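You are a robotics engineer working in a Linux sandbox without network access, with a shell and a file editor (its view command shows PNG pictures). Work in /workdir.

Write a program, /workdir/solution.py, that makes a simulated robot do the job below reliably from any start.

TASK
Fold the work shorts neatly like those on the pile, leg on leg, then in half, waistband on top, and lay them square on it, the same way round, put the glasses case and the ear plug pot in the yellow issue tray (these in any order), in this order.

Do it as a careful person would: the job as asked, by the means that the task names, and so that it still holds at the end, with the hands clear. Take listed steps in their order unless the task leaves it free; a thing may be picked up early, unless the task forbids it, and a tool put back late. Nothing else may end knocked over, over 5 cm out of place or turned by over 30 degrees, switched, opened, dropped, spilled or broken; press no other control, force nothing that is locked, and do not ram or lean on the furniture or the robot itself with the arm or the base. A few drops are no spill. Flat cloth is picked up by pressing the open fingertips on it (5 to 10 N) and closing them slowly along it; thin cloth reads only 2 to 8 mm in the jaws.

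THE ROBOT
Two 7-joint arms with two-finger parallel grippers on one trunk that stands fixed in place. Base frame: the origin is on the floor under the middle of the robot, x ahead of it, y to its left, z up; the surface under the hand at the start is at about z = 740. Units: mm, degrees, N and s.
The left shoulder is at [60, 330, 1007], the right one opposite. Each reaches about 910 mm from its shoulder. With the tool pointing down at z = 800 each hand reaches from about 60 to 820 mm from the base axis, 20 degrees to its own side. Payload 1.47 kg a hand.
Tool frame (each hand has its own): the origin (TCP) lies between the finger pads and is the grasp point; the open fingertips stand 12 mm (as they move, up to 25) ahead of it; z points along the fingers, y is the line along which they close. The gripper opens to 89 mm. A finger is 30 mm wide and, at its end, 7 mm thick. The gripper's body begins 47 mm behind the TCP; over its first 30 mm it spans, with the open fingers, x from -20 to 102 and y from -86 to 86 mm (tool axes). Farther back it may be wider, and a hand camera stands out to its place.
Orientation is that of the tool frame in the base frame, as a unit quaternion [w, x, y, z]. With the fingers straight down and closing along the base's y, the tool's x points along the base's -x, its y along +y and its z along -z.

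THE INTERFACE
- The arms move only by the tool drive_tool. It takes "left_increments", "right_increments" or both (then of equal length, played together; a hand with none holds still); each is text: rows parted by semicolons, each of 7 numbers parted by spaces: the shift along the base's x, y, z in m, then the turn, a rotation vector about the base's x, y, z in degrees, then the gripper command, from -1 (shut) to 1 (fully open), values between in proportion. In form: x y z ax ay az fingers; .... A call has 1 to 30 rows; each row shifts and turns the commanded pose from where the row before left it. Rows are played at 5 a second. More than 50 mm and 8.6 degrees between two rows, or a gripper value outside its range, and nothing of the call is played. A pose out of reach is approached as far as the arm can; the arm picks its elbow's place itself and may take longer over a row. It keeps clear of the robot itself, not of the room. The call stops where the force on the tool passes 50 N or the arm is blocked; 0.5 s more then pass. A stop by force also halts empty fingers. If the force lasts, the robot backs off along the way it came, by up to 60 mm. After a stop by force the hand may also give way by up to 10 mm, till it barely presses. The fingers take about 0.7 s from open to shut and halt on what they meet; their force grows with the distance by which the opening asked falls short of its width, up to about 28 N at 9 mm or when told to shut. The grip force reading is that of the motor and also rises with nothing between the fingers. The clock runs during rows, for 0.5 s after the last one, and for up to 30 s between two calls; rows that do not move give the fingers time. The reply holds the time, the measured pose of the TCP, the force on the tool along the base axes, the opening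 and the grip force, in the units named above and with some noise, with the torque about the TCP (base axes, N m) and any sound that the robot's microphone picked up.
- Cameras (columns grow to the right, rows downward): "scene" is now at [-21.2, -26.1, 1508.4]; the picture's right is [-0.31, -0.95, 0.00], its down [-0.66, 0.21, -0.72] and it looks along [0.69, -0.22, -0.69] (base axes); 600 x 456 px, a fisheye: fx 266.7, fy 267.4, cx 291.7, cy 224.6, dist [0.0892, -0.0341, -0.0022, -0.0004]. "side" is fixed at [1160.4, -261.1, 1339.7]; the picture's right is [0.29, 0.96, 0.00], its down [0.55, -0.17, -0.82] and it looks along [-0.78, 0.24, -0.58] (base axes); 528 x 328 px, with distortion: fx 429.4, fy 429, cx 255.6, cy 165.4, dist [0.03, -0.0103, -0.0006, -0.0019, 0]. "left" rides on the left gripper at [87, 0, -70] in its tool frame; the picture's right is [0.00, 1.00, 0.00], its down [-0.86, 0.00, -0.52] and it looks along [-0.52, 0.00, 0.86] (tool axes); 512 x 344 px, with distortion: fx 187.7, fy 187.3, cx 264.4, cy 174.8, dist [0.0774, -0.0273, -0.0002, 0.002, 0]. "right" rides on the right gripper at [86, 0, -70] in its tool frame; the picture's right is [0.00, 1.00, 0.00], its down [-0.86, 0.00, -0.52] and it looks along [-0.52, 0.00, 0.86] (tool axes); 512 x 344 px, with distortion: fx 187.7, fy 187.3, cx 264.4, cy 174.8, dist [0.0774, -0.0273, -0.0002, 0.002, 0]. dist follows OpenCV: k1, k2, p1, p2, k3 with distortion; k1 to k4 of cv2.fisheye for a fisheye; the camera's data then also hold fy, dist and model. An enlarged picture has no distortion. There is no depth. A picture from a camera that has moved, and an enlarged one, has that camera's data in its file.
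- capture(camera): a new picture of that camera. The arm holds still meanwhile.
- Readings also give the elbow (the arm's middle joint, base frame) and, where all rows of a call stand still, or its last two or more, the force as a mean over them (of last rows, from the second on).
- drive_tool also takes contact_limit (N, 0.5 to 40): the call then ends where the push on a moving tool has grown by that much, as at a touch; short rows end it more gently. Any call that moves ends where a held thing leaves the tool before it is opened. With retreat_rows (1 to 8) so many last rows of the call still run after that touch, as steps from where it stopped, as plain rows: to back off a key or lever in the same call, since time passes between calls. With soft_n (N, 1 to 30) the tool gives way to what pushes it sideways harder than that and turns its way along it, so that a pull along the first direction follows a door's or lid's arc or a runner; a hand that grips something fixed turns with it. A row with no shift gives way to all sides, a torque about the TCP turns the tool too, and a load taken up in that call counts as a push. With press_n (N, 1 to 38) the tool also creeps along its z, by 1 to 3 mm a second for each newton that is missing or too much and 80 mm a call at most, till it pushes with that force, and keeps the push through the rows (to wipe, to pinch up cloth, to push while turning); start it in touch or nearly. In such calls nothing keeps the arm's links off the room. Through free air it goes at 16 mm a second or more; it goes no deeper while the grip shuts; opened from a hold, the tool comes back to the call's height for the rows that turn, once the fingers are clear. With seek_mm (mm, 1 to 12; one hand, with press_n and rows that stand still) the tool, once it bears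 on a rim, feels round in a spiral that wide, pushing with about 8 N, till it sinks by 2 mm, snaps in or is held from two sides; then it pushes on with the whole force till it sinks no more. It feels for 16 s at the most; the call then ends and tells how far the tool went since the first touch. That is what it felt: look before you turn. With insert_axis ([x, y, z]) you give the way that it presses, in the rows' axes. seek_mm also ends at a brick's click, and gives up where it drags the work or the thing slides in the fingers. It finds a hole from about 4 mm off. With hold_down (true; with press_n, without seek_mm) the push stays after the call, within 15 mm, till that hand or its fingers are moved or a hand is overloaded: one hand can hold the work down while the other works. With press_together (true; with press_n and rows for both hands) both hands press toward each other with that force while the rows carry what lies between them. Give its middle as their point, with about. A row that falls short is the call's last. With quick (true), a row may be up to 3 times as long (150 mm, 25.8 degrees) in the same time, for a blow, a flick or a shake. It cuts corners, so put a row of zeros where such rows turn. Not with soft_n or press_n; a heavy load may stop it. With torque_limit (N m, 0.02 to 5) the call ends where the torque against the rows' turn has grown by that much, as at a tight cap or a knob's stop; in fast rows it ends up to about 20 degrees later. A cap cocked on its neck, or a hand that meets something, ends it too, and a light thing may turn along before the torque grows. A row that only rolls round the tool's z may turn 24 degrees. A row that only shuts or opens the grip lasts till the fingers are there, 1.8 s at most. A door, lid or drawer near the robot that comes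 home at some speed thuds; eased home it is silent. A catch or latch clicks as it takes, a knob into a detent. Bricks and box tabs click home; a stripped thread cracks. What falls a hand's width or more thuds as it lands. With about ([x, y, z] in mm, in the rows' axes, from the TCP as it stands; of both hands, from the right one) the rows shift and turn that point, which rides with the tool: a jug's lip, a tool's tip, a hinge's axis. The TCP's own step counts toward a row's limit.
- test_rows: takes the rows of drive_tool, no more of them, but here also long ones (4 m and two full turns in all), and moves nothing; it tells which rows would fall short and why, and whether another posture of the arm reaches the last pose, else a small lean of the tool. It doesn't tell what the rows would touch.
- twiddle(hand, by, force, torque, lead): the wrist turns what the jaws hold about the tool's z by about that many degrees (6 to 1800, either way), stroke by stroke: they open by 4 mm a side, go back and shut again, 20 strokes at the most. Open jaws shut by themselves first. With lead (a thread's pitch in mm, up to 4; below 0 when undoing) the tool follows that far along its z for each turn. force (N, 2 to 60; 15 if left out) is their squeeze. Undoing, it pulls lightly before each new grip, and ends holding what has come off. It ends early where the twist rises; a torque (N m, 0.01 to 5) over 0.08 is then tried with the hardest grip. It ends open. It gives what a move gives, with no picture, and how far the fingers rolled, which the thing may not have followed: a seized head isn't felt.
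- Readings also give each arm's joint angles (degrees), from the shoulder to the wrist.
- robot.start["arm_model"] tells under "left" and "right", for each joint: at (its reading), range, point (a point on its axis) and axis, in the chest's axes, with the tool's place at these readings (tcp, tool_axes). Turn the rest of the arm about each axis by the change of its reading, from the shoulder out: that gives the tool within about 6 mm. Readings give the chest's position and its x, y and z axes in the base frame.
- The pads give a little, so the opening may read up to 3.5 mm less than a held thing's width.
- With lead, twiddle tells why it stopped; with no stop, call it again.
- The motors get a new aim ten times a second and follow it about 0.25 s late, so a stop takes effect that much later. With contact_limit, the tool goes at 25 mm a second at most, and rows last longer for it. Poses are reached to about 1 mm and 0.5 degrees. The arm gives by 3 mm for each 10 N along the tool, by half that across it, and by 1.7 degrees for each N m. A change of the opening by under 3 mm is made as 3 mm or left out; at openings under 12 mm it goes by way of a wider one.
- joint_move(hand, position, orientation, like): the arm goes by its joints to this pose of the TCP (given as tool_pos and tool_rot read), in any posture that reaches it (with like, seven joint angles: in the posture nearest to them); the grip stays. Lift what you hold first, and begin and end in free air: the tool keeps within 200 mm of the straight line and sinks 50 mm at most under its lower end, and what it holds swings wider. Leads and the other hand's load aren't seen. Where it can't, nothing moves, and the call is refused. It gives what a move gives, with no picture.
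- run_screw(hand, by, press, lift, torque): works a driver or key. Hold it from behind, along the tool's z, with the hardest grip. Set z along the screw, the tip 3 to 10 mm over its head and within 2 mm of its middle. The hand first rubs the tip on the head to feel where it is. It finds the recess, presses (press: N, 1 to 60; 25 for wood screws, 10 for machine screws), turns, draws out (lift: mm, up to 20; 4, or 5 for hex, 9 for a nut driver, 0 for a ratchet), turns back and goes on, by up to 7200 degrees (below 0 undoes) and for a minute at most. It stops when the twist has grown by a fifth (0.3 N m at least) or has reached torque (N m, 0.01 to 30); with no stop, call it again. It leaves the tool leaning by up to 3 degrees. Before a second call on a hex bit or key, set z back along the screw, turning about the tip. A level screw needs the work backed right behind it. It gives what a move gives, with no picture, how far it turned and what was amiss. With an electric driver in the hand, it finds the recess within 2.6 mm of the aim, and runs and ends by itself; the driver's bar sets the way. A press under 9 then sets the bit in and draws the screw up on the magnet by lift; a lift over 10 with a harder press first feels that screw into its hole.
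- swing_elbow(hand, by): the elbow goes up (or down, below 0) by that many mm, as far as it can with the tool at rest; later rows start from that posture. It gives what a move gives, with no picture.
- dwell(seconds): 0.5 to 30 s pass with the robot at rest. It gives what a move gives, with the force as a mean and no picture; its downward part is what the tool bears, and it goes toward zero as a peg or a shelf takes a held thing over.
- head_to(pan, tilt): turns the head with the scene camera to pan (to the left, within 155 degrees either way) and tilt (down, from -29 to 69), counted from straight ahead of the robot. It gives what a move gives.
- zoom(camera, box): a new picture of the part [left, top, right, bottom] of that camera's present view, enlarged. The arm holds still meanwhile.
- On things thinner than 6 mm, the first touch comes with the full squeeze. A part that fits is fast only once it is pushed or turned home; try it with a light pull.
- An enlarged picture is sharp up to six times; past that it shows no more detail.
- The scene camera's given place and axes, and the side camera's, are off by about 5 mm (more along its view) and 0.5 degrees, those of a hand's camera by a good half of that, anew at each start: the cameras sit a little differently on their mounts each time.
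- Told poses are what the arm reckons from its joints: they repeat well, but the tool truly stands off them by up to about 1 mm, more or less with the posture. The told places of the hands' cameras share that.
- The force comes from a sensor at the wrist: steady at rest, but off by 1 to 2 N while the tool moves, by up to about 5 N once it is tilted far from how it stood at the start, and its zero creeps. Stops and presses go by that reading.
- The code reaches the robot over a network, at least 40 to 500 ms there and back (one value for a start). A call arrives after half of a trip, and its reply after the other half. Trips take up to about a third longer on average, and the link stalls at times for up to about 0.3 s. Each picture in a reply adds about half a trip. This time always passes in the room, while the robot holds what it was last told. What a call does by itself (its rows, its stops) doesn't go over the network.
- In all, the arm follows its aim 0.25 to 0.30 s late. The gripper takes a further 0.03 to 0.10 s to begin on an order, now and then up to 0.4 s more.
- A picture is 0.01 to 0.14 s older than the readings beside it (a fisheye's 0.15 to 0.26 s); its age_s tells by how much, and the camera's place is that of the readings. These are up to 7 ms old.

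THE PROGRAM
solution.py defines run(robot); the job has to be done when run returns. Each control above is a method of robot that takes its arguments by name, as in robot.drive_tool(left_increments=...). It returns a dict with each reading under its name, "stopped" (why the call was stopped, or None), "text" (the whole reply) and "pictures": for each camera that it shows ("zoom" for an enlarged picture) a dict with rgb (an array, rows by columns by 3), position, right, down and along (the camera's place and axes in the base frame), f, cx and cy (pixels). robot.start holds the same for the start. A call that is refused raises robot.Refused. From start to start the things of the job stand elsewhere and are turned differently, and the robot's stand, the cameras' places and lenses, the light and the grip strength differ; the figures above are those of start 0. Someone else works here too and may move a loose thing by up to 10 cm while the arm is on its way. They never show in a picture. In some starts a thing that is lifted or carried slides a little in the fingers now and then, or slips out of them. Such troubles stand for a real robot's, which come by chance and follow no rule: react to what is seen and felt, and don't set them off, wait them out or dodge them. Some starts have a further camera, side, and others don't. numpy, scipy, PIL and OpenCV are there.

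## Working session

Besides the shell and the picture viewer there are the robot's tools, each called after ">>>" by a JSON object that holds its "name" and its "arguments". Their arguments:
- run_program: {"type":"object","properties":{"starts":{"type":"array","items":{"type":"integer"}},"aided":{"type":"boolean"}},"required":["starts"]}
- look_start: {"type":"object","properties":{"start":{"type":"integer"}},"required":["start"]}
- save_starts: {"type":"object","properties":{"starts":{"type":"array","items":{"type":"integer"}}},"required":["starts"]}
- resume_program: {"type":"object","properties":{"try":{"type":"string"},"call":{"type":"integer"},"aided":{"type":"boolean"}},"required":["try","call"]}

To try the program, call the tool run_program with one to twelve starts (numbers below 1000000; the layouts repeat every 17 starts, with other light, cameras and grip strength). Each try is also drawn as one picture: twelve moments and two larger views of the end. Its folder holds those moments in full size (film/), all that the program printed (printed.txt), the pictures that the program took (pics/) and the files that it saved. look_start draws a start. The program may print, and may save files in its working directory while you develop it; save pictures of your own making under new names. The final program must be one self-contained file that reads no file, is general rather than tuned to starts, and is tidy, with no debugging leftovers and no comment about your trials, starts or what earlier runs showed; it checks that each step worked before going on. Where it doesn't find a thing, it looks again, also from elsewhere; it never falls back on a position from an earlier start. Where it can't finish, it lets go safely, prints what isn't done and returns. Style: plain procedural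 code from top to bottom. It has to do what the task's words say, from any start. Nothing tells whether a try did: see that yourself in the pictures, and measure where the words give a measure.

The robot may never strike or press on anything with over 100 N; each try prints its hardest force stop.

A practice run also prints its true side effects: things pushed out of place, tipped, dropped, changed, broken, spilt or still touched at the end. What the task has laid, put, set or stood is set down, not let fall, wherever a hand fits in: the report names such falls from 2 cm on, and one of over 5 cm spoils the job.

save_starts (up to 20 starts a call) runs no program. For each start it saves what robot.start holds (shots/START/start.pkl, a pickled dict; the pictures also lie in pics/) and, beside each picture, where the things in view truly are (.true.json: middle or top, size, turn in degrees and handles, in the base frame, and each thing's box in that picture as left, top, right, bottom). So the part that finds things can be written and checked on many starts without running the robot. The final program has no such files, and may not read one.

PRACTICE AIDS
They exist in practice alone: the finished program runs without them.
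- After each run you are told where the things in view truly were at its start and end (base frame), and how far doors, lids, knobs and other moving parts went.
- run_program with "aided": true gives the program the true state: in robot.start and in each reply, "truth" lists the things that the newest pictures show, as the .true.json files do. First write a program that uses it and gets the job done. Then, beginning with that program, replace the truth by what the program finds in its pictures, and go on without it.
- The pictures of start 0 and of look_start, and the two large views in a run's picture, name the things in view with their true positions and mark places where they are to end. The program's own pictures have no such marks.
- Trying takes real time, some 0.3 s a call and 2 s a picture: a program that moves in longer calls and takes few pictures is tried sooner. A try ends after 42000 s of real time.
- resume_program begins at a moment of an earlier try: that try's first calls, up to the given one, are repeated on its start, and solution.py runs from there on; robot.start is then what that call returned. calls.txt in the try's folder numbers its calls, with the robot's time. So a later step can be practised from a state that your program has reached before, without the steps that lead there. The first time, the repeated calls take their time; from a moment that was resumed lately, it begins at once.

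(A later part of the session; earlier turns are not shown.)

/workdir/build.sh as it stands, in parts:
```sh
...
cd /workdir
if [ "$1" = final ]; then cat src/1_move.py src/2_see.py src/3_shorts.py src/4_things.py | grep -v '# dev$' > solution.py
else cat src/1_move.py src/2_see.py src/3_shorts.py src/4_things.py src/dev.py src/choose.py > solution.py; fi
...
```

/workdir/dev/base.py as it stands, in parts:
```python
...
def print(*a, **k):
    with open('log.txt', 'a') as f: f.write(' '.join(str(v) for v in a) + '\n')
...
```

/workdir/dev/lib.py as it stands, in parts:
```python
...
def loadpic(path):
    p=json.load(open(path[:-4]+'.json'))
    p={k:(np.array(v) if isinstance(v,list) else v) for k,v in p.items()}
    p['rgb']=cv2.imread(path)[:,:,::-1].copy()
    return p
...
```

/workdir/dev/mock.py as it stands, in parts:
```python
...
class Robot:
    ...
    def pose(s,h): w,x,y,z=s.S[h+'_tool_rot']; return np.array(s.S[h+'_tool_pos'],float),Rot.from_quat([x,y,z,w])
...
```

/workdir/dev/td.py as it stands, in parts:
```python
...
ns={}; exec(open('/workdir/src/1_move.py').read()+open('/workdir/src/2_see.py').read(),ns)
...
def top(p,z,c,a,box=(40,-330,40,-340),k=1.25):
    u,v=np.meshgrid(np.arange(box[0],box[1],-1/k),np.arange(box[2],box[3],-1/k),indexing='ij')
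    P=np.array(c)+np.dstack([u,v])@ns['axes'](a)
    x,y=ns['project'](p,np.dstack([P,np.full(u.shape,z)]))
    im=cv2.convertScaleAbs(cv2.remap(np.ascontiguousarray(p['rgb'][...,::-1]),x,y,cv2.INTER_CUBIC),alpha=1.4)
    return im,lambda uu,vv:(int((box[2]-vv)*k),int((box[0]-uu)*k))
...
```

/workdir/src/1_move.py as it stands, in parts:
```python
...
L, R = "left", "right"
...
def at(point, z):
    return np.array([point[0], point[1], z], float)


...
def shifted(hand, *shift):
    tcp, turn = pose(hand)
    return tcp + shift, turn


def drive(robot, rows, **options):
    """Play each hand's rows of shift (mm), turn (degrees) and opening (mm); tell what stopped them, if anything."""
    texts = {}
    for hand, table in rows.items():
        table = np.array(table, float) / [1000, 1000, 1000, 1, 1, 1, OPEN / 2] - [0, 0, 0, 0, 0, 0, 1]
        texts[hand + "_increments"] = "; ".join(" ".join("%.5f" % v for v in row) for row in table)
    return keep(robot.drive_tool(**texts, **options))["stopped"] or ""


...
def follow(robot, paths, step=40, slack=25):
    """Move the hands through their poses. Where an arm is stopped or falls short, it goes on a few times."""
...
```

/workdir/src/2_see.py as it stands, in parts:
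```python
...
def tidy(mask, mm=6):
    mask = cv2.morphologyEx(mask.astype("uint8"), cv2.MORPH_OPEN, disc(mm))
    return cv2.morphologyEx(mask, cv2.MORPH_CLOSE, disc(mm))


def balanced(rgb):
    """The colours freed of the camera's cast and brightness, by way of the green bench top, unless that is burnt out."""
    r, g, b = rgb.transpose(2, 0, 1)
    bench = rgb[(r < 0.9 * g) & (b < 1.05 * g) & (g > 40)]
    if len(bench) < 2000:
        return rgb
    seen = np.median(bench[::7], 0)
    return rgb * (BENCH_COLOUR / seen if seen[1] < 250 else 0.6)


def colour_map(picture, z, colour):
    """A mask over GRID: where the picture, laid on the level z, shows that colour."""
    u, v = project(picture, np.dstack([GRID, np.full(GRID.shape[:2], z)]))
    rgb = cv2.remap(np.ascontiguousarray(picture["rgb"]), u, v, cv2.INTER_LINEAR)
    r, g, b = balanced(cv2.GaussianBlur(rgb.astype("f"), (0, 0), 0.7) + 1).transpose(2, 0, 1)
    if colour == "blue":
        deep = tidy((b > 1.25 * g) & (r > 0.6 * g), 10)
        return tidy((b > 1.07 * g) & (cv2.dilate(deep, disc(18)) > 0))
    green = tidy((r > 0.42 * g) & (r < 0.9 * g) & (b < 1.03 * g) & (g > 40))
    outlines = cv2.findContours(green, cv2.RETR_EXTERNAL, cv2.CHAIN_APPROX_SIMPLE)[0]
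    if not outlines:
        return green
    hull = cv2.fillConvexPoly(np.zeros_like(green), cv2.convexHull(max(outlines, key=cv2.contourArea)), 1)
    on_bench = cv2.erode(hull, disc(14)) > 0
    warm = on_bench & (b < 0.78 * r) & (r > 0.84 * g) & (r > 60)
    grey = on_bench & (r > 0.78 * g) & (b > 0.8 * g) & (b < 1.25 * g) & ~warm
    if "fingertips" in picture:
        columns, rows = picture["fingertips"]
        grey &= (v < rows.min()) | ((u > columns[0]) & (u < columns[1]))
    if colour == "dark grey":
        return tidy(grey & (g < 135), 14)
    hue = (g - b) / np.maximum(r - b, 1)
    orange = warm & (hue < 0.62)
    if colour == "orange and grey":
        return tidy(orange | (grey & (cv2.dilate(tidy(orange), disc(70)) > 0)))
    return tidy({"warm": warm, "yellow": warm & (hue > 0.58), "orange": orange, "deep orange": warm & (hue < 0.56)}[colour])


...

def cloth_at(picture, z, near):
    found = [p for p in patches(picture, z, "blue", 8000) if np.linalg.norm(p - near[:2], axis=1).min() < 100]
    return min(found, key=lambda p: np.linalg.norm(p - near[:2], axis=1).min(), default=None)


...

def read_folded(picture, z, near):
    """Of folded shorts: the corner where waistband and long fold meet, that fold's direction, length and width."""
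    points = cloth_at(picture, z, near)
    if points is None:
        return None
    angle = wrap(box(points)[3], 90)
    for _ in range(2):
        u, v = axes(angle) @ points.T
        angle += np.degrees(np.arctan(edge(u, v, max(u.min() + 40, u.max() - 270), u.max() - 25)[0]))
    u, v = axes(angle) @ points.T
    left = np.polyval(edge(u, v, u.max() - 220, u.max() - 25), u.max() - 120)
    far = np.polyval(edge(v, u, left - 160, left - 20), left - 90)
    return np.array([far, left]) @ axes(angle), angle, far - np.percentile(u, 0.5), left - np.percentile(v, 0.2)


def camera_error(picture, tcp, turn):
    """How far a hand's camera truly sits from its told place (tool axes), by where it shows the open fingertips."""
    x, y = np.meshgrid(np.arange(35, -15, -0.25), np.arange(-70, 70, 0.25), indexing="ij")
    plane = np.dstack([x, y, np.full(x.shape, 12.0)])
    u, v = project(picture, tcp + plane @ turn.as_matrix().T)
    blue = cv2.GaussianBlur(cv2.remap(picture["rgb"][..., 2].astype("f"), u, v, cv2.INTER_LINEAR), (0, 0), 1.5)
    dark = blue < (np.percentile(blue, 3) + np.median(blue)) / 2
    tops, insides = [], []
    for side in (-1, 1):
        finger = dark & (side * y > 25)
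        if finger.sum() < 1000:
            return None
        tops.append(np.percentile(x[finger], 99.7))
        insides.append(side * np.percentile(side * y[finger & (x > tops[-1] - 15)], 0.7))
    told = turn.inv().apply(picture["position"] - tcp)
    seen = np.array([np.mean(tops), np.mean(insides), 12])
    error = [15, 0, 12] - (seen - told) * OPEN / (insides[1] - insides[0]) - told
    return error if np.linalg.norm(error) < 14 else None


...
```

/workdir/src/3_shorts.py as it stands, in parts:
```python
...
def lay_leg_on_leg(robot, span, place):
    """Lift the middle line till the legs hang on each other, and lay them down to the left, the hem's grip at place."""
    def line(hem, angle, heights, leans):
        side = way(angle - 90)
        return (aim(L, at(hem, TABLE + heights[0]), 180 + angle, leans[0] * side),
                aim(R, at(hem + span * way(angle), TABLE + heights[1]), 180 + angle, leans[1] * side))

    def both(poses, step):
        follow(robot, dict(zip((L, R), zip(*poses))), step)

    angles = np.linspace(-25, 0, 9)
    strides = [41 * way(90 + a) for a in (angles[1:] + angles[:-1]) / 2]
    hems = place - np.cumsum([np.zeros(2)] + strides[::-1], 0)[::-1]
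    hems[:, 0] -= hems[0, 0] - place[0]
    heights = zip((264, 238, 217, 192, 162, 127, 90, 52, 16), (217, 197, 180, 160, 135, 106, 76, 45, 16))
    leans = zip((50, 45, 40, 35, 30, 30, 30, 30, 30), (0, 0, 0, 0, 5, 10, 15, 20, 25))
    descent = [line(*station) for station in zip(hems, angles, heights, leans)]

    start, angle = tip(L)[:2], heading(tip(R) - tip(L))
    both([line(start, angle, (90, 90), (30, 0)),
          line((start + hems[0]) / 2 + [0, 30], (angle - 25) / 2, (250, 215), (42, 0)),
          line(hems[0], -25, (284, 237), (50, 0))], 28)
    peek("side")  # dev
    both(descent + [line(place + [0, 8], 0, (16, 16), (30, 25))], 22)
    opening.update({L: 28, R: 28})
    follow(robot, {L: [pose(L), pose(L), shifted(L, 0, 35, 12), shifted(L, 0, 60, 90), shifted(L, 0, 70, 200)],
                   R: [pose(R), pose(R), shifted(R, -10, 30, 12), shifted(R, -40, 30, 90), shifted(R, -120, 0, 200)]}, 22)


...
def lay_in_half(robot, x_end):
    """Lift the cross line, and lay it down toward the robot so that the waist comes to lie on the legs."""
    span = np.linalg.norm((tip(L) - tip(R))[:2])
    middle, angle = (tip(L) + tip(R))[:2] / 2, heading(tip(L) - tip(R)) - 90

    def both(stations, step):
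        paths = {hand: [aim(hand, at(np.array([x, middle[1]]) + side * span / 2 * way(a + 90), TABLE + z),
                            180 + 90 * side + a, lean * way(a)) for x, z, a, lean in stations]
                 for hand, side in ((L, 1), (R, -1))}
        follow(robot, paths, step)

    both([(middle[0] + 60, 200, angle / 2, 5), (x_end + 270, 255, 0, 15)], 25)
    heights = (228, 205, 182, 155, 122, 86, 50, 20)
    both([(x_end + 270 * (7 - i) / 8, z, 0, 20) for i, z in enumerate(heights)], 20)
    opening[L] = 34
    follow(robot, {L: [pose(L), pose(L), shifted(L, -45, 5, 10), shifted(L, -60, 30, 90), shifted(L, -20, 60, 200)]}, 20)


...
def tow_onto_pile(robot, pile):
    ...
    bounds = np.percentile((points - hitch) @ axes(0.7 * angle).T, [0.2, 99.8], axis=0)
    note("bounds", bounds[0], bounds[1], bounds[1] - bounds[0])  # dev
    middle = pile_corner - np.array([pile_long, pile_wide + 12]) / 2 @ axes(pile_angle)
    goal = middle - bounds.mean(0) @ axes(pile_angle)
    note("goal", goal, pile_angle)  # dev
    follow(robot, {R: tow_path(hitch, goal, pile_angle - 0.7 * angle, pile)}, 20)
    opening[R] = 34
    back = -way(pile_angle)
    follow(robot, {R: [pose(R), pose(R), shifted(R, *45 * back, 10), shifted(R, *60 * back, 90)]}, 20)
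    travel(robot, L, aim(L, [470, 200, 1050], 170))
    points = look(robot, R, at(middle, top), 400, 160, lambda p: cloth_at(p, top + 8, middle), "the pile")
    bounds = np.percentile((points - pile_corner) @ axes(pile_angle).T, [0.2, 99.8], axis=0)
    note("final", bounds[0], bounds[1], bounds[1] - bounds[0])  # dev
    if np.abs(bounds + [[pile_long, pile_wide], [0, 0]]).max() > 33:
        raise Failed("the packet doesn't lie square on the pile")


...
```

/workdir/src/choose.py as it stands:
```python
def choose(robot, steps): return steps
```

```bash
cd /workdir && python3 - <<'E'
p='src/2_see.py'; s=open(p).read()
s=s.replace('''    return tidy({"warm": warm, "yellow": warm & (hue > 0.58), "orange": orange, "deep orange": warm & (hue < 0.56)}[colour])
''','''    shades = {"warm": warm, "yellow": hue > 0.58, "orange": orange, "deep orange": hue < 0.56}
    return tidy(warm & shades[colour])
''')
s=s.replace('by way of the green bench top, unless that is burnt out."""','by way of the green bench, unless that is burnt out."""')
open(p,'w').write(s)
p='src/3_shorts.py'; s=open(p).read()
s=s.replace('''    follow(robot, {L: [pose(L), pose(L), shifted(L, 0, 35, 12), shifted(L, 0, 60, 90), shifted(L, 0, 70, 200)],
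                   R: [pose(R), pose(R), shifted(R, -10, 30, 12), shifted(R, -40, 30, 90), shifted(R, -120, 0, 200)]}, 22)
''','''    ways_out = {L: [(0, 35, 12), (0, 60, 90), (0, 70, 200)], R: [(-10, 30, 12), (-40, 30, 90), (-120, 0, 200)]}
    follow(robot, {hand: way_out(hand, *shifts) for hand, shifts in ways_out.items()}, 22)
''')
s=s.replace('''    follow(robot, {L: [pose(L), pose(L), shifted(L, -45, 5, 10), shifted(L, -60, 30, 90), shifted(L, -20, 60, 200)]}, 20)
''','''    follow(robot, {L: way_out(L, (-45, 5, 10), (-60, 30, 90), (-20, 60, 200))}, 20)
''')
s=s.replace('''    follow(robot, {R: [pose(R), pose(R), shifted(R, *45 * back, 10), shifted(R, *60 * back, 90)]}, 20)
''','''    follow(robot, {R: way_out(R, at(45 * back, 10), at(60 * back, 90))}, 20)
''')
open(p,'w').write(s)
p='src/1_move.py'; s=open(p).read()
s=s.replace('''def drive(robot, rows''','''def way_out(hand, *shifts):
    """Poses that give the fingers time to open, and then take the hand off through those shifts."""
    return [pose(hand)] * 2 + [shifted(hand, *shift) for shift in shifts]


def drive(robot, rows''')
open(p,'w').write(s)
E
./build.sh dev && cp /tmp/mock/log.txt /tmp/mock_prev.txt; python3 dev/mock.py; diff <(grep -v '^#' /tmp/mock_prev.txt | head -70) <(grep -v '^#' /tmp/mock/log.txt | head -70) | head; ./build.sh final && python3 dev/mock.py; awk 'length>120{print FNR": "length}' solution.py; cp solution.py dev/sol_final_a.py
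```

```text
923 solution.py
Done: the shorts lie folded on the pile, and the pot and the case are in the tray.
0a1,70
>   1    1.0 find_shorts/travel  | R [200,-850,975] ln0 F[0,0,0] g88.9 j[88,-44,-62,125,-38,82,-139]
>   2    2.0 find_shorts/travel  | L [250,620,975] ln0 F[0,0,0] g88.9 j[40,-8,-12,123,-2,64,-151]
>   3    3.0 fold_shorts/find_shorts 
>   4    0.0 find_shorts/snap scene
>   5    4.0 calibrate/travel  | R [734,-407,855] ln15 F[0,0,0] g88.9 j[88,-44,-62,125,-38,82,-139]
>   6    5.0 calibrate/set_fingers  | R [734,-407,855] ln15 F[0,0,0] g88.8 j[88,-44,-62,125,-38,82,-139]
>   7    0.0 calibrate/snap right
>   8    6.0 fold_shorts/travel  | R [200,-850,975] ln0 F[0,0,0] g88.8 j[88,-44,-62,125,-38,82,-139]
>   9    7.0 calibrate/travel  | L [645,-247,838] ln30 F[0,0,0] g88.9 j[40,-8,-12,123,-2,64,-151]
848 solution.py
Done: the shorts lie folded on the pile, and the pot and the case are in the tray.
```

>>> {"name": "run_program", "arguments": {"starts": [100,101,102,103,104,105,106,107,108,109,110,111], "aided": false}}

```text
start 100: the program ran to its end; ended at 244 s after 107 calls; force stops 0; side effects: none; picture: runs/023_start100/film.png
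truly, at the start (base frame, mm): blue work shorts middle [588.0, -255.0, 743.0], its own corners (two of the hem, then the upper outer ends) [[350.0, 62.0, 747.0], [350.0, -572.0, 746.0], [830.0, -453.0, 747.0], [829.0, -60.0, 751.0]], the middle of its top edge [830.0, -255.0, 742.0], 100% lying open; glasses case middle [410.0, 281.0, 756.0], turned 171.0 degrees; yellow issue tray top [640.0, 165.0, 744.0], turned 0.0 degrees; ear plug pot middle [360.0, 150.0, 756.0], turned 110.0 degrees; issue tray middle [640.0, 165.0, 760.0], turned 0.0 degrees
truly, at the end (base frame, mm): blue work shorts middle [524.0, -742.0, 781.0], its own corners (two of the hem, then the upper outer ends) [[623.0, -907.0, 775.0], [610.0, -892.0, 773.0], [685.0, -776.0, 789.0], [686.0, -766.0, 775.0]], the middle of its top edge [655.0, -583.0, 787.0], 32% lying open; glasses case middle [643.0, 145.0, 760.0], turned 90.0 degrees; yellow issue tray top [640.0, 165.0, 744.0], turned 0.0 degrees; ear plug pot middle [685.0, 199.0, 760.0], turned 51.0 degrees; issue tray middle [640.0, 165.0, 760.0], turned 0.0 degrees; folded work shorts middle [540.0, -757.0, 764.0], turned -82.0 degrees; folded work shorts middle [525.0, -767.0, 748.0], turned -85.0 degrees
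Done: the shorts lie folded on the pile, and the pot and the case are in the tray.

start 101: the program ran to its end; ended at 246 s after 124 calls; force stops 0; side effects: none; picture: runs/023_start101/film.png
truly, at the start (base frame, mm): blue work shorts middle [538.0, -205.0, 743.0], its own corners (two of the hem, then the upper outer ends) [[300.0, 112.0, 747.0], [300.0, -522.0, 746.0], [779.0, -403.0, 747.0], [779.0, -11.0, 751.0]], the middle of its top edge [780.0, -205.0, 742.0], 100% lying open; glasses case middle [448.0, 216.0, 756.0], turned 0.0 degrees; yellow issue tray top [590.0, 215.0, 744.0], turned 0.0 degrees; ear plug pot middle [352.0, 221.0, 756.0], turned -66.0 degrees; issue tray middle [590.0, 215.0, 760.0], turned 0.0 degrees
truly, at the end (base frame, mm): blue work shorts middle [454.0, -722.0, 781.0], its own corners (two of the hem, then the upper outer ends) [[530.0, -890.0, 775.0], [513.0, -888.0, 774.0], [608.0, -787.0, 791.0], [613.0, -771.0, 776.0]], the middle of its top edge [615.0, -607.0, 784.0], 32% lying open; glasses case middle [588.0, 194.0, 760.0], turned 90.0 degrees; yellow issue tray top [590.0, 212.0, 744.0], turned 0.0 degrees; ear plug pot middle [631.0, 244.0, 760.0], turned -135.0 degrees; issue tray middle [590.0, 212.0, 760.0], turned 0.0 degrees; folded work shorts middle [469.0, -743.0, 764.0], turned -90.0 degrees; folded work shorts middle [450.0, -755.0, 748.0], turned -93.0 degrees
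Done: the shorts lie folded on the pile, and the pot and the case are in the tray.

start 102: the program ran to its end; ended at 208 s after 108 calls; force stops 0; side effects: none; picture: runs/023_start102/film.png
truly, at the start (base frame, mm): blue work shorts middle [638.0, -305.0, 743.0], its own corners (two of the hem, then the upper outer ends) [[400.0, 12.0, 747.0], [400.0, -622.0, 746.0], [879.0, -503.0, 747.0], [879.0, -111.0, 751.0]], the middle of its top edge [880.0, -305.0, 742.0], 100% lying open; glasses case middle [502.0, 221.0, 756.0], turned -55.0 degrees; yellow issue tray top [690.0, 115.0, 744.0], turned 0.0 degrees; ear plug pot middle [519.0, 112.0, 756.0], turned -174.0 degrees; issue tray middle [690.0, 115.0, 760.0], turned 0.0 degrees
truly, at the end (base frame, mm): blue work shorts middle [562.0, -804.0, 781.0], its own corners (two of the hem, then the upper outer ends) [[631.0, -980.0, 774.0], [626.0, -974.0, 773.0], [716.0, -855.0, 791.0], [719.0, -847.0, 777.0]], the middle of its top edge [712.0, -661.0, 787.0], 31% lying open; glasses case middle [690.0, 96.0, 760.0], turned -90.0 degrees; yellow issue tray top [690.0, 115.0, 744.0], turned 0.0 degrees; ear plug pot middle [733.0, 147.0, 760.0], turned 122.0 degrees; issue tray middle [690.0, 115.0, 760.0], turned 0.0 degrees; folded work shorts middle [580.0, -823.0, 764.0], turned -90.0 degrees; folded work shorts middle [561.0, -837.0, 748.0], turned -92.0 degrees
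Done: the shorts lie folded on the pile, and the pot and the case are in the tray.

start 103: the program ran to its end; ended at 257 s after 114 calls; force stops 0; side effects: none; picture: runs/023_start103/film.png
truly, at the start (base frame, mm): blue work shorts middle [488.0, -155.0, 743.0], its own corners (two of the hem, then the upper outer ends) [[250.0, 162.0, 747.0], [250.0, -472.0, 746.0], [729.0, -353.0, 747.0], [729.0, 39.0, 751.0]], the middle of its top edge [730.0, -155.0, 742.0], 100% lying open; glasses case middle [344.0, 396.0, 756.0], turned 7.0 degrees; yellow issue tray top [540.0, 265.0, 744.0], turned 0.0 degrees; ear plug pot middle [352.0, 194.0, 756.0], turned 43.0 degrees; issue tray middle [540.0, 265.0, 760.0], turned 0.0 degrees
truly, at the end (base frame, mm): blue work shorts middle [440.0, -629.0, 781.0], its own corners (two of the hem, then the upper outer ends) [[526.0, -793.0, 778.0], [517.0, -799.0, 773.0], [598.0, -672.0, 791.0], [600.0, -660.0, 778.0]], the middle of its top edge [580.0, -480.0, 792.0], 31% lying open; glasses case middle [539.0, 246.0, 760.0], turned 90.0 degrees; yellow issue tray top [540.0, 265.0, 744.0], turned 0.0 degrees; ear plug pot middle [582.0, 300.0, 760.0], turned -22.0 degrees; issue tray middle [540.0, 265.0, 760.0], turned 0.0 degrees; folded work shorts middle [460.0, -652.0, 764.0], turned -86.0 degrees; folded work shorts middle [443.0, -664.0, 748.0], turned -88.0 degrees
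Done: the shorts lie folded on the pile, and the pot and the case are in the tray.

start 104: the program ran to its end; ended at 216 s after 108 calls; force stops 0; side effects: none; picture: runs/023_start104/film.png
truly, at the start (base frame, mm): blue work shorts middle [588.0, -205.0, 743.0], its own corners (two of the hem, then the upper outer ends) [[350.0, 112.0, 747.0], [350.0, -522.0, 746.0], [829.0, -403.0, 747.0], [829.0, -11.0, 751.0]], the middle of its top edge [830.0, -205.0, 742.0], 100% lying open; glasses case middle [447.0, 172.0, 756.0], turned 64.0 degrees; yellow issue tray top [640.0, 215.0, 744.0], turned 0.0 degrees; ear plug pot middle [429.0, 270.0, 756.0], turned 2.0 degrees; issue tray middle [640.0, 215.0, 760.0], turned 0.0 degrees
truly, at the end (base frame, mm): blue work shorts middle [503.0, -702.0, 781.0], its own corners (two of the hem, then the upper outer ends) [[567.0, -883.0, 781.0], [559.0, -879.0, 773.0], [656.0, -759.0, 790.0], [659.0, -749.0, 777.0]], the middle of its top edge [656.0, -564.0, 789.0], 31% lying open; glasses case middle [636.0, 193.0, 760.0], turned 90.0 degrees; yellow issue tray top [640.0, 213.0, 744.0], turned 0.0 degrees; ear plug pot middle [682.0, 247.0, 760.0], turned 72.0 degrees; issue tray middle [640.0, 213.0, 760.0], turned 0.0 degrees; folded work shorts middle [520.0, -724.0, 764.0], turned -92.0 degrees; folded work shorts middle [500.0, -734.0, 748.0], turned -95.0 degrees
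Done: the shorts lie folded on the pile, and the pot and the case are in the tray.

start 105: the program ran to its end; ended at 261 s after 120 calls; force stops 0; side effects: none; picture: runs/023_start105/film.png
truly, at the start (base frame, mm): blue work shorts middle [538.0, -305.0, 743.0], its own corners (two of the hem, then the upper outer ends) [[300.0, 12.0, 747.0], [300.0, -622.0, 746.0], [779.0, -503.0, 747.0], [779.0, -111.0, 751.0]], the middle of its top edge [780.0, -305.0, 742.0], 100% lying open; glasses case middle [352.0, 166.0, 756.0], turned -5.0 degrees; yellow issue tray top [590.0, 115.0, 744.0], turned 0.0 degrees; ear plug pot middle [426.0, 120.0, 756.0], turned -66.0 degrees; issue tray middle [590.0, 115.0, 760.0], turned 0.0 degrees
truly, at the end (base frame, mm): blue work shorts middle [533.0, -771.0, 781.0], its own corners (two of the hem, then the upper outer ends) [[626.0, -925.0, 777.0], [604.0, -940.0, 774.0], [688.0, -829.0, 783.0], [689.0, -806.0, 777.0]], the middle of its top edge [676.0, -637.0, 799.0], 32% lying open; glasses case middle [592.0, 96.0, 760.0], turned -90.0 degrees; yellow issue tray top [590.0, 115.0, 744.0], turned 0.0 degrees; ear plug pot middle [633.0, 147.0, 760.0], turned -126.0 degrees; issue tray middle [590.0, 115.0, 760.0], turned 0.0 degrees; folded work shorts middle [554.0, -798.0, 764.0], turned -88.0 degrees; folded work shorts middle [535.0, -813.0, 748.0], turned -91.0 degrees
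Done: the shorts lie folded on the pile, and the pot and the case are in the tray.

start 106: the program ran to its end; ended at 219 s after 108 calls; force stops 0; side effects: none; picture: runs/023_start106/film.png
truly, at the start (base frame, mm): blue work shorts middle [638.0, -255.0, 743.0], its own corners (two of the hem, then the upper outer ends) [[400.0, 62.0, 747.0], [400.0, -572.0, 746.0], [879.0, -453.0, 747.0], [879.0, -61.0, 751.0]], the middle of its top edge [880.0, -255.0, 742.0], 100% lying open; glasses case middle [528.0, 270.0, 756.0], turned 175.0 degrees; yellow issue tray top [690.0, 165.0, 744.0], turned 0.0 degrees; ear plug pot middle [526.0, 147.0, 756.0], turned -111.0 degrees; issue tray middle [690.0, 165.0, 760.0], turned 0.0 degrees
truly, at the end (base frame, mm): blue work shorts middle [581.0, -729.0, 781.0], its own corners (two of the hem, then the upper outer ends) [[645.0, -895.0, 791.0], [632.0, -905.0, 773.0], [733.0, -794.0, 793.0], [736.0, -782.0, 774.0]], the middle of its top edge [745.0, -604.0, 789.0], 32% lying open; glasses case middle [687.0, 146.0, 760.0], turned 90.0 degrees; yellow issue tray top [690.0, 165.0, 744.0], turned 0.0 degrees; ear plug pot middle [731.0, 195.0, 760.0], turned -140.0 degrees; issue tray middle [690.0, 165.0, 760.0], turned 0.0 degrees
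Done: the shorts lie folded on the pile, and the pot and the case are in the tray.

start 107: the program ran to its end; ended at 224 s after 107 calls; force stops 0; side effects: none; picture: runs/023_start107/film.png
truly, at the start (base frame, mm): blue work shorts middle [538.0, -305.0, 743.0], its own corners (two of the hem, then the upper outer ends) [[300.0, 12.0, 747.0], [300.0, -622.0, 746.0], [779.0, -503.0, 747.0], [779.0, -111.0, 751.0]], the middle of its top edge [780.0, -305.0, 742.0], 100% lying open; glasses case middle [422.0, 237.0, 756.0], turned -153.0 degrees; yellow issue tray top [590.0, 115.0, 744.0], turned 0.0 degrees; ear plug pot middle [439.0, 43.0, 756.0], turned -63.0 degrees; issue tray middle [590.0, 115.0, 760.0], turned 0.0 degrees
truly, at the end (base frame, mm): blue work shorts middle [547.0, -795.0, 781.0], its own corners (two of the hem, then the upper outer ends) [[636.0, -958.0, 786.0], [617.0, -960.0, 773.0], [704.0, -847.0, 788.0], [705.0, -830.0, 776.0]], the middle of its top edge [692.0, -654.0, 793.0], 32% lying open; glasses case middle [592.0, 94.0, 760.0], turned -90.0 degrees; yellow issue tray top [590.0, 115.0, 744.0], turned 0.0 degrees; ear plug pot middle [636.0, 148.0, 760.0], turned -116.0 degrees; issue tray middle [590.0, 115.0, 760.0], turned 0.0 degrees; folded work shorts middle [564.0, -814.0, 764.0], turned -86.0 degrees; folded work shorts middle [546.0, -827.0, 748.0], turned -89.0 degrees
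Done: the shorts lie folded on the pile, and the pot and the case are in the tray.

start 108: the program ran to its end; ended at 219 s after 109 calls; force stops 0; side effects: none; picture: runs/023_start108/film.png
truly, at the start (base frame, mm): blue work shorts middle [488.0, -355.0, 743.0], its own corners (two of the hem, then the upper outer ends) [[250.0, -38.0, 747.0], [250.0, -672.0, 746.0], [729.0, -553.0, 747.0], [729.0, -161.0, 751.0]], the middle of its top edge [730.0, -355.0, 742.0], 100% lying open; glasses case middle [314.0, 134.0, 756.0], turned -126.0 degrees; yellow issue tray top [540.0, 65.0, 744.0], turned 0.0 degrees; ear plug pot middle [331.0, 26.0, 756.0], turned -150.0 degrees; issue tray middle [540.0, 65.0, 760.0], turned 0.0 degrees
truly, at the end (base frame, mm): blue work shorts middle [487.0, -852.0, 781.0], its own corners (two of the hem, then the upper outer ends) [[540.0, -1034.0, 774.0], [535.0, -1028.0, 773.0], [636.0, -920.0, 791.0], [639.0, -908.0, 777.0]], the middle of its top edge [649.0, -725.0, 788.0], 32% lying open; glasses case middle [539.0, 47.0, 760.0], turned -90.0 degrees; yellow issue tray top [540.0, 65.0, 744.0], turned 0.0 degrees; ear plug pot middle [582.0, 98.0, 760.0], turned -171.0 degrees; issue tray middle [540.0, 65.0, 760.0], turned 0.0 degrees; folded work shorts middle [504.0, -871.0, 764.0], turned -96.0 degrees; folded work shorts middle [485.0, -876.0, 748.0], turned -98.0 degrees
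Done: the shorts lie folded on the pile, and the pot and the case are in the tray.

start 109: the program ran to its end; ended at 248 s after 118 calls; force stops 0; side effects: none; picture: runs/023_start109/film.png
truly, at the start (base frame, mm): blue work shorts middle [588.0, -305.0, 743.0], its own corners (two of the hem, then the upper outer ends) [[350.0, 12.0, 747.0], [350.0, -622.0, 746.0], [829.0, -503.0, 747.0], [829.0, -111.0, 751.0]], the middle of its top edge [830.0, -305.0, 742.0], 100% lying open; glasses case middle [405.0, 140.0, 756.0], turned -107.0 degrees; yellow issue tray top [640.0, 115.0, 744.0], turned 0.0 degrees; ear plug pot middle [376.0, 256.0, 756.0], turned 99.0 degrees; issue tray middle [640.0, 115.0, 760.0], turned 0.0 degrees
truly, at the end (base frame, mm): blue work shorts middle [525.0, -813.0, 781.0], its own corners (two of the hem, then the upper outer ends) [[590.0, -981.0, 780.0], [576.0, -991.0, 773.0], [692.0, -867.0, 784.0], [693.0, -842.0, 775.0]], the middle of its top edge [680.0, -681.0, 802.0], 33% lying open; glasses case middle [639.0, 96.0, 760.0], turned -90.0 degrees; yellow issue tray top [640.0, 115.0, 744.0], turned 0.0 degrees; ear plug pot middle [684.0, 147.0, 760.0], turned 121.0 degrees; issue tray middle [640.0, 115.0, 760.0], turned 0.0 degrees; folded work shorts middle [547.0, -837.0, 764.0], turned -88.0 degrees; folded work shorts middle [529.0, -851.0, 748.0], turned -90.0 degrees
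Done: the shorts lie folded on the pile, and the pot and the case are in the tray.

start 110: the program ran to its end; ended at 244 s after 119 calls; force stops 0; side effects: none; picture: runs/023_start110/film.png
truly, at the start (base frame, mm): blue work shorts middle [538.0, -205.0, 743.0], its own corners (two of the hem, then the upper outer ends) [[300.0, 112.0, 747.0], [300.0, -522.0, 746.0], [779.0, -403.0, 747.0], [779.0, -11.0, 751.0]], the middle of its top edge [780.0, -205.0, 742.0], 100% lying open; glasses case middle [366.0, 337.0, 756.0], turned -1.0 degrees; yellow issue tray top [590.0, 215.0, 744.0], turned 0.0 degrees; ear plug pot middle [409.0, 211.0, 756.0], turned 97.0 degrees; issue tray middle [590.0, 215.0, 760.0], turned 0.0 degrees
truly, at the end (base frame, mm): blue work shorts middle [487.0, -697.0, 781.0], its own corners (two of the hem, then the upper outer ends) [[580.0, -860.0, 774.0], [574.0, -853.0, 773.0], [647.0, -729.0, 791.0], [648.0, -717.0, 777.0]], the middle of its top edge [615.0, -537.0, 788.0], 31% lying open; glasses case middle [591.0, 197.0, 760.0], turned -90.0 degrees; yellow issue tray top [590.0, 215.0, 744.0], turned 0.0 degrees; ear plug pot middle [635.0, 250.0, 760.0], turned 26.0 degrees; issue tray middle [590.0, 215.0, 760.0], turned 0.0 degrees; folded work shorts middle [511.0, -715.0, 764.0], turned -82.0 degrees; folded work shorts middle [496.0, -725.0, 748.0], turned -85.0 degrees
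Done: the shorts lie folded on the pile, and the pot and the case are in the tray.

start 111: the program ran to its end; ended at 216 s after 107 calls; force stops 0; side effects: none; picture: runs/023_start111/film.png
truly, at the start (base frame, mm): blue work shorts middle [488.0, -255.0, 743.0], its own corners (two of the hem, then the upper outer ends) [[250.0, 62.0, 747.0], [250.0, -572.0, 746.0], [729.0, -453.0, 747.0], [729.0, -61.0, 751.0]], the middle of its top edge [730.0, -255.0, 742.0], 100% lying open; glasses case middle [309.0, 217.0, 756.0], turned 142.0 degrees; yellow issue tray top [540.0, 165.0, 744.0], turned 0.0 degrees; ear plug pot middle [335.0, 98.0, 756.0], turned 153.0 degrees; issue tray middle [540.0, 165.0, 760.0], turned 0.0 degrees
truly, at the end (base frame, mm): blue work shorts middle [442.0, -756.0, 781.0], its own corners (two of the hem, then the upper outer ends) [[512.0, -935.0, 779.0], [499.0, -932.0, 773.0], [594.0, -814.0, 790.0], [595.0, -802.0, 777.0]], the middle of its top edge [593.0, -620.0, 789.0], 32% lying open; glasses case middle [540.0, 144.0, 760.0], turned 90.0 degrees; yellow issue tray top [540.0, 165.0, 744.0], turned 0.0 degrees; ear plug pot middle [583.0, 196.0, 760.0], turned 103.0 degrees; issue tray middle [540.0, 165.0, 760.0], turned 0.0 degrees; folded work shorts middle [457.0, -777.0, 764.0], turned -93.0 degrees; folded work shorts middle [437.0, -786.0, 748.0], turned -95.0 degrees
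Done: the shorts lie folded on the pile, and the pot and the case are in the tray.
```

```bash
cd /workdir && cat dev/td.py && for s in 100 101 102 103 104 105 106 107 108 109 110 111; do ls runs/023_start$s/pics/*right.png | tail -1; done
```

```text
"""top-down views: td.py  run_start:pic:z:cx:cy:angle ... (far is up, left is left); uses the camera shifts in log"""
import sys,re,glob,cv2,numpy as np
sys.path.insert(0,'/workdir/dev'); from lib import loadpic
ns={}; exec(open('/workdir/src/1_move.py').read()+open('/workdir/src/2_see.py').read(),ns)
def pic(run,name):
    r,s=run.split('_'); d=f'/workdir/runs/{r}_start{s}'
    p=loadpic(f'{d}/pics/{name}.png'); h=name.split('_')[1]
    m=re.search(r'# camera %s \[(.*)\]'%h,open(d+'/log.txt').read())
    if m:
        e=np.array(m.group(1).split(),float); A=np.array([[0,1,0],[-.856,0,-.516],[-.516,0,.856]])
        M=np.array([p['right'],p['down'],p['along']]); p['position']=p['position']+M.T@(A@e)
    return p
def top(p,z,c,a,box=(40,-330,40,-340),k=1.25):
    u,v=np.meshgrid(np.arange(box[0],box[1],-1/k),np.arange(box[2],box[3],-1/k),indexing='ij')
    P=np.array(c)+np.dstack([u,v])@ns['axes'](a)
    x,y=ns['project'](p,np.dstack([P,np.full(u.shape,z)]))
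    im=cv2.convertScaleAbs(cv2.remap(np.ascontiguousarray(p['rgb'][...,::-1]),x,y,cv2.INTER_CUBIC),alpha=1.4)
    return im,lambda uu,vv:(int((box[2]-vv)*k),int((box[0]-uu)*k))
if __name__=='__main__':
    ims=[]
    for a in sys.argv[2:]:
        run,name,z,cx,cy,ang=a.split(':'); 
        im,px=top(pic(run,name),float(z),(float(cx),float(cy)),float(ang),*([(40,-520,40,-340)] if sys.argv[1]=='long' else []))
        cv2.rectangle(im,px(0,0),px(-264,-293),(0,255,255),1); cv2.rectangle(im,px(7,7.5),px(-271,-309.5),(0,0,255),1)
        cv2.putText(im,run+' '+name,(3,16),0,.5,(0,0,0),1); ims.append(im)
    while len(ims)%4: ims.append(ims[0]*0)
    cv2.imwrite('/workdir/pics/a.png',np.vstack([np.hstack(ims[i:i+4]) for i in range(0,len(ims),4)]))
runs/023_start100/pics/091_right.png
runs/023_start101/pics/090_right.png
runs/023_start102/pics/091_right.png
runs/023_start103/pics/092_right.png
runs/023_start104/pics/092_right.png
runs/023_start105/pics/090_right.png
runs/023_start106/pics/091_right.png
runs/023_start107/pics/090_right.png
runs/023_start108/pics/092_right.png
runs/023_start109/pics/090_right.png
runs/023_start110/pics/090_right.png
runs/023_start111/pics/089_right.png
```

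View /workdir/runs/023_start105/film.png

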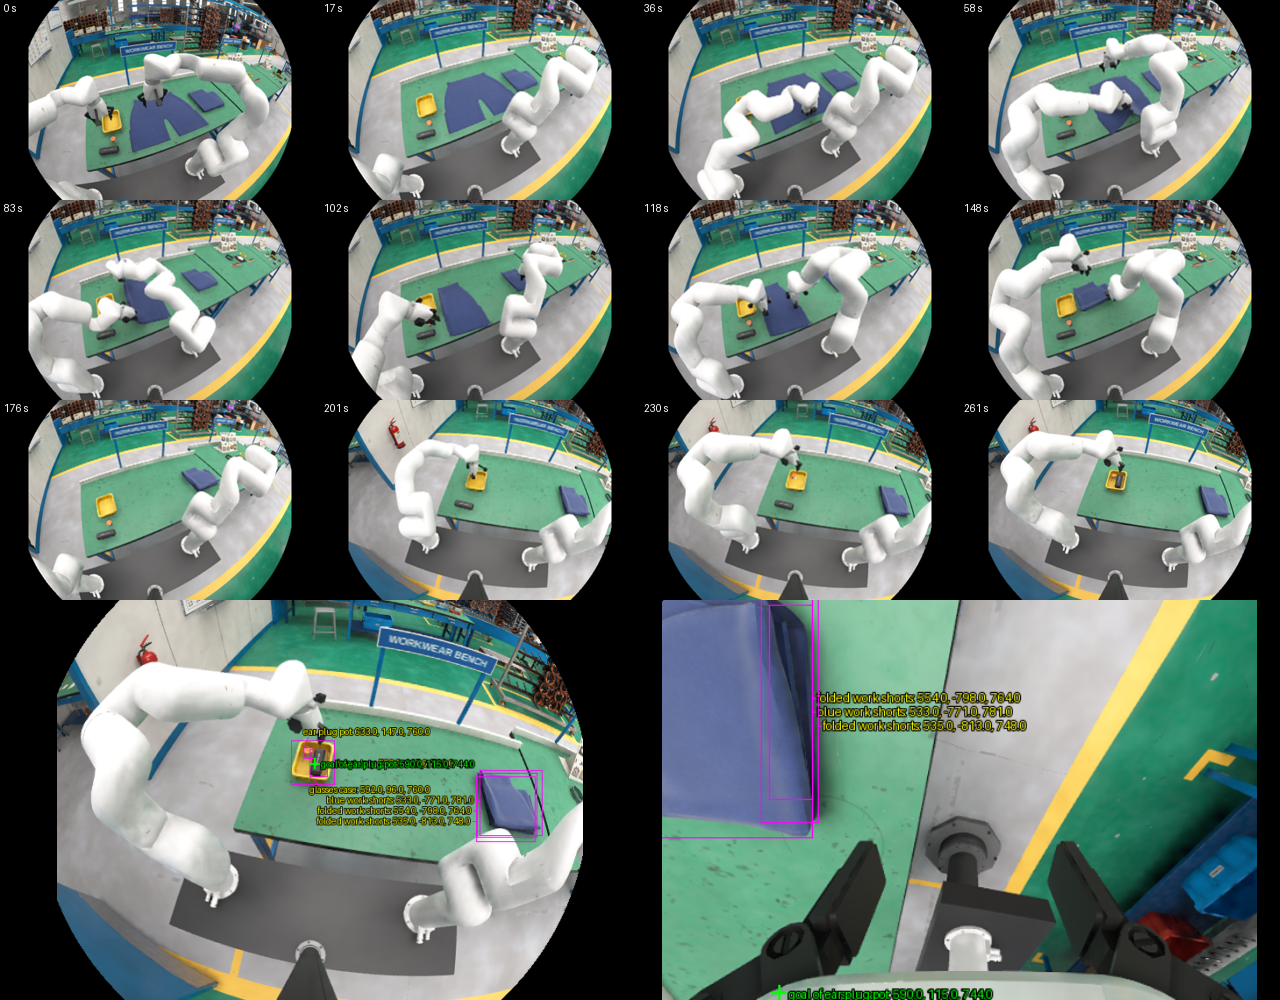

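```bash
cd /workdir && cat > dev/final.py <<'E'
"""final.py NNN start ...: last right picture, top-down, with the true pile's rectangle (red) and +-25 mm (white)"""
import sys,os; sys.path.insert(0,'/workdir/dev')
from td import *
from scipy.spatial.transform import Rotation as Rot
PILE={15:(540,-757,-82),16:(469,-743,-90),0:(580,-823,-90),1:(460,-652,-86),2:(520,-724,-92),3:(554,-798,-88),5:(564,-814,-86),6:(504,-871,-96),7:(547,-837,-88),8:(511,-715,-82),9:(457,-777,-93)}
exec(open('/workdir/dev/piles.py').read()) if os.path.exists('/workdir/dev/piles.py') else None
A=np.array([[0,1,0],[-.856,0,-.516],[-.516,0,.856]])
def pose_of(p):
    Q=np.array([p['right'],p['down'],p['along']]).T@A; R=Rot.from_matrix(Q); return p['position']-R.apply([86,0,-70]),R
ims=[]
for s in sys.argv[2:]:
    fs=[f for f in sorted(glob.glob(f'/workdir/runs/{sys.argv[1]}_start{s}/pics/*right.png')) if '/000_' not in f]
    c=loadpic(fs[0]); e=ns['camera_error'](c,*pose_of(c)); e=np.zeros(3) if e is None else e
    def get(f): p=loadpic(f); p['position']=p['position']+pose_of(p)[1].apply(e); return p
    p=get(fs[-1]); before=get(fs[-4]) ; k=int(s)%17
    cand=[ns['read_folded'](q,772.,np.array(p['position'][:2])) for q in [get(f) for f in fs[1:-1]] if np.linalg.norm(q['position']-p['position'])<25]
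    seen=cand[-1] if cand else None
    if k in PILE: x,y,a=PILE[k]; a+=90; corner=np.array([x,y])+np.array([132,151])@ns['axes'](a)
    else: corner,a=seen[:2]
    im,px=top(p,784.,corner,a,(45,-315,45,-355),1.0)
    cv2.rectangle(im,px(7,7.5),px(-271,-309.5),(0,0,255),1); cv2.rectangle(im,px(32,32.5),px(-296,-334.5),(255,255,255),1); cv2.rectangle(im,px(-18,-17.5),px(-246,-284.5),(255,255,255),1)
    cv2.putText(im,s,(3,12),0,.5,(0,0,0),1); ims.append(im)
    pts=ns['cloth_at'](p,780.,corner+[-130,-150]); b=np.percentile((pts-corner)@ns['axes'](a).T,[.2,99.8],axis=0)
    print(s,'off the nominal edges (+ = outward): far %+.0f left %+.0f near %+.0f right %+.0f'%(b[1,0]-7,b[1,1]-7.5,-271-b[0,0],-309.5-b[0,1]), '' if seen is None else 'seen corner err %s ang %.1f'%(np.round(seen[0]-corner),seen[1]-a))
while len(ims)%4: ims.append(ims[0]*0)
cv2.imwrite('/workdir/pics/a.png',np.vstack([np.hstack(ims[i:i+4]) for i in range(0,len(ims),4)]))
E
python3 dev/final.py 023 100 101 102 103 104 105 106 107 108 109 110 111
```

```text
100 off the nominal edges (+ = outward): far +3 left -3 near -2 right -3 seen corner err [ 4. -0.] ang -0.3
101 off the nominal edges (+ = outward): far +4 left -4 near +2 right -16 seen corner err [0. 2.] ang -0.0
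102 off the nominal edges (+ = outward): far -3 left +2 near +1 right -6 seen corner err [ 3. -0.] ang -0.0
103 off the nominal edges (+ = outward): far -3 left +9 near +0 right -14 seen corner err [1. 2.] ang 0.3
104 off the nominal edges (+ = outward): far -5 left +7 near +3 right -8 seen corner err [0. 1.] ang -0.5
105 off the nominal edges (+ = outward): far -7 left +8 near +5 right -20 seen corner err [2. 1.] ang -1.1
106 off the nominal edges (+ = outward): far -3 left +3 near +6 right -14 seen corner err [0. 0.] ang 0.0
107 off the nominal edges (+ = outward): far +1 left -2 near +2 right -12 seen corner err [ 3. -0.] ang -0.6
108 off the nominal edges (+ = outward): far -4 left +5 near +3 right -7 seen corner err [0. 3.] ang 0.3
109 off the nominal edges (+ = outward): far +5 left +5 near +7 right -9 seen corner err [1. 2.] ang 0.4
110 off the nominal edges (+ = outward): far -5 left +4 near +4 right -9 seen corner err [ 3. -0.] ang -0.4
111 off the nominal edges (+ = outward): far -0 left +7 near -2 right -8 seen corner err [1. 3.] ang 0.6
```

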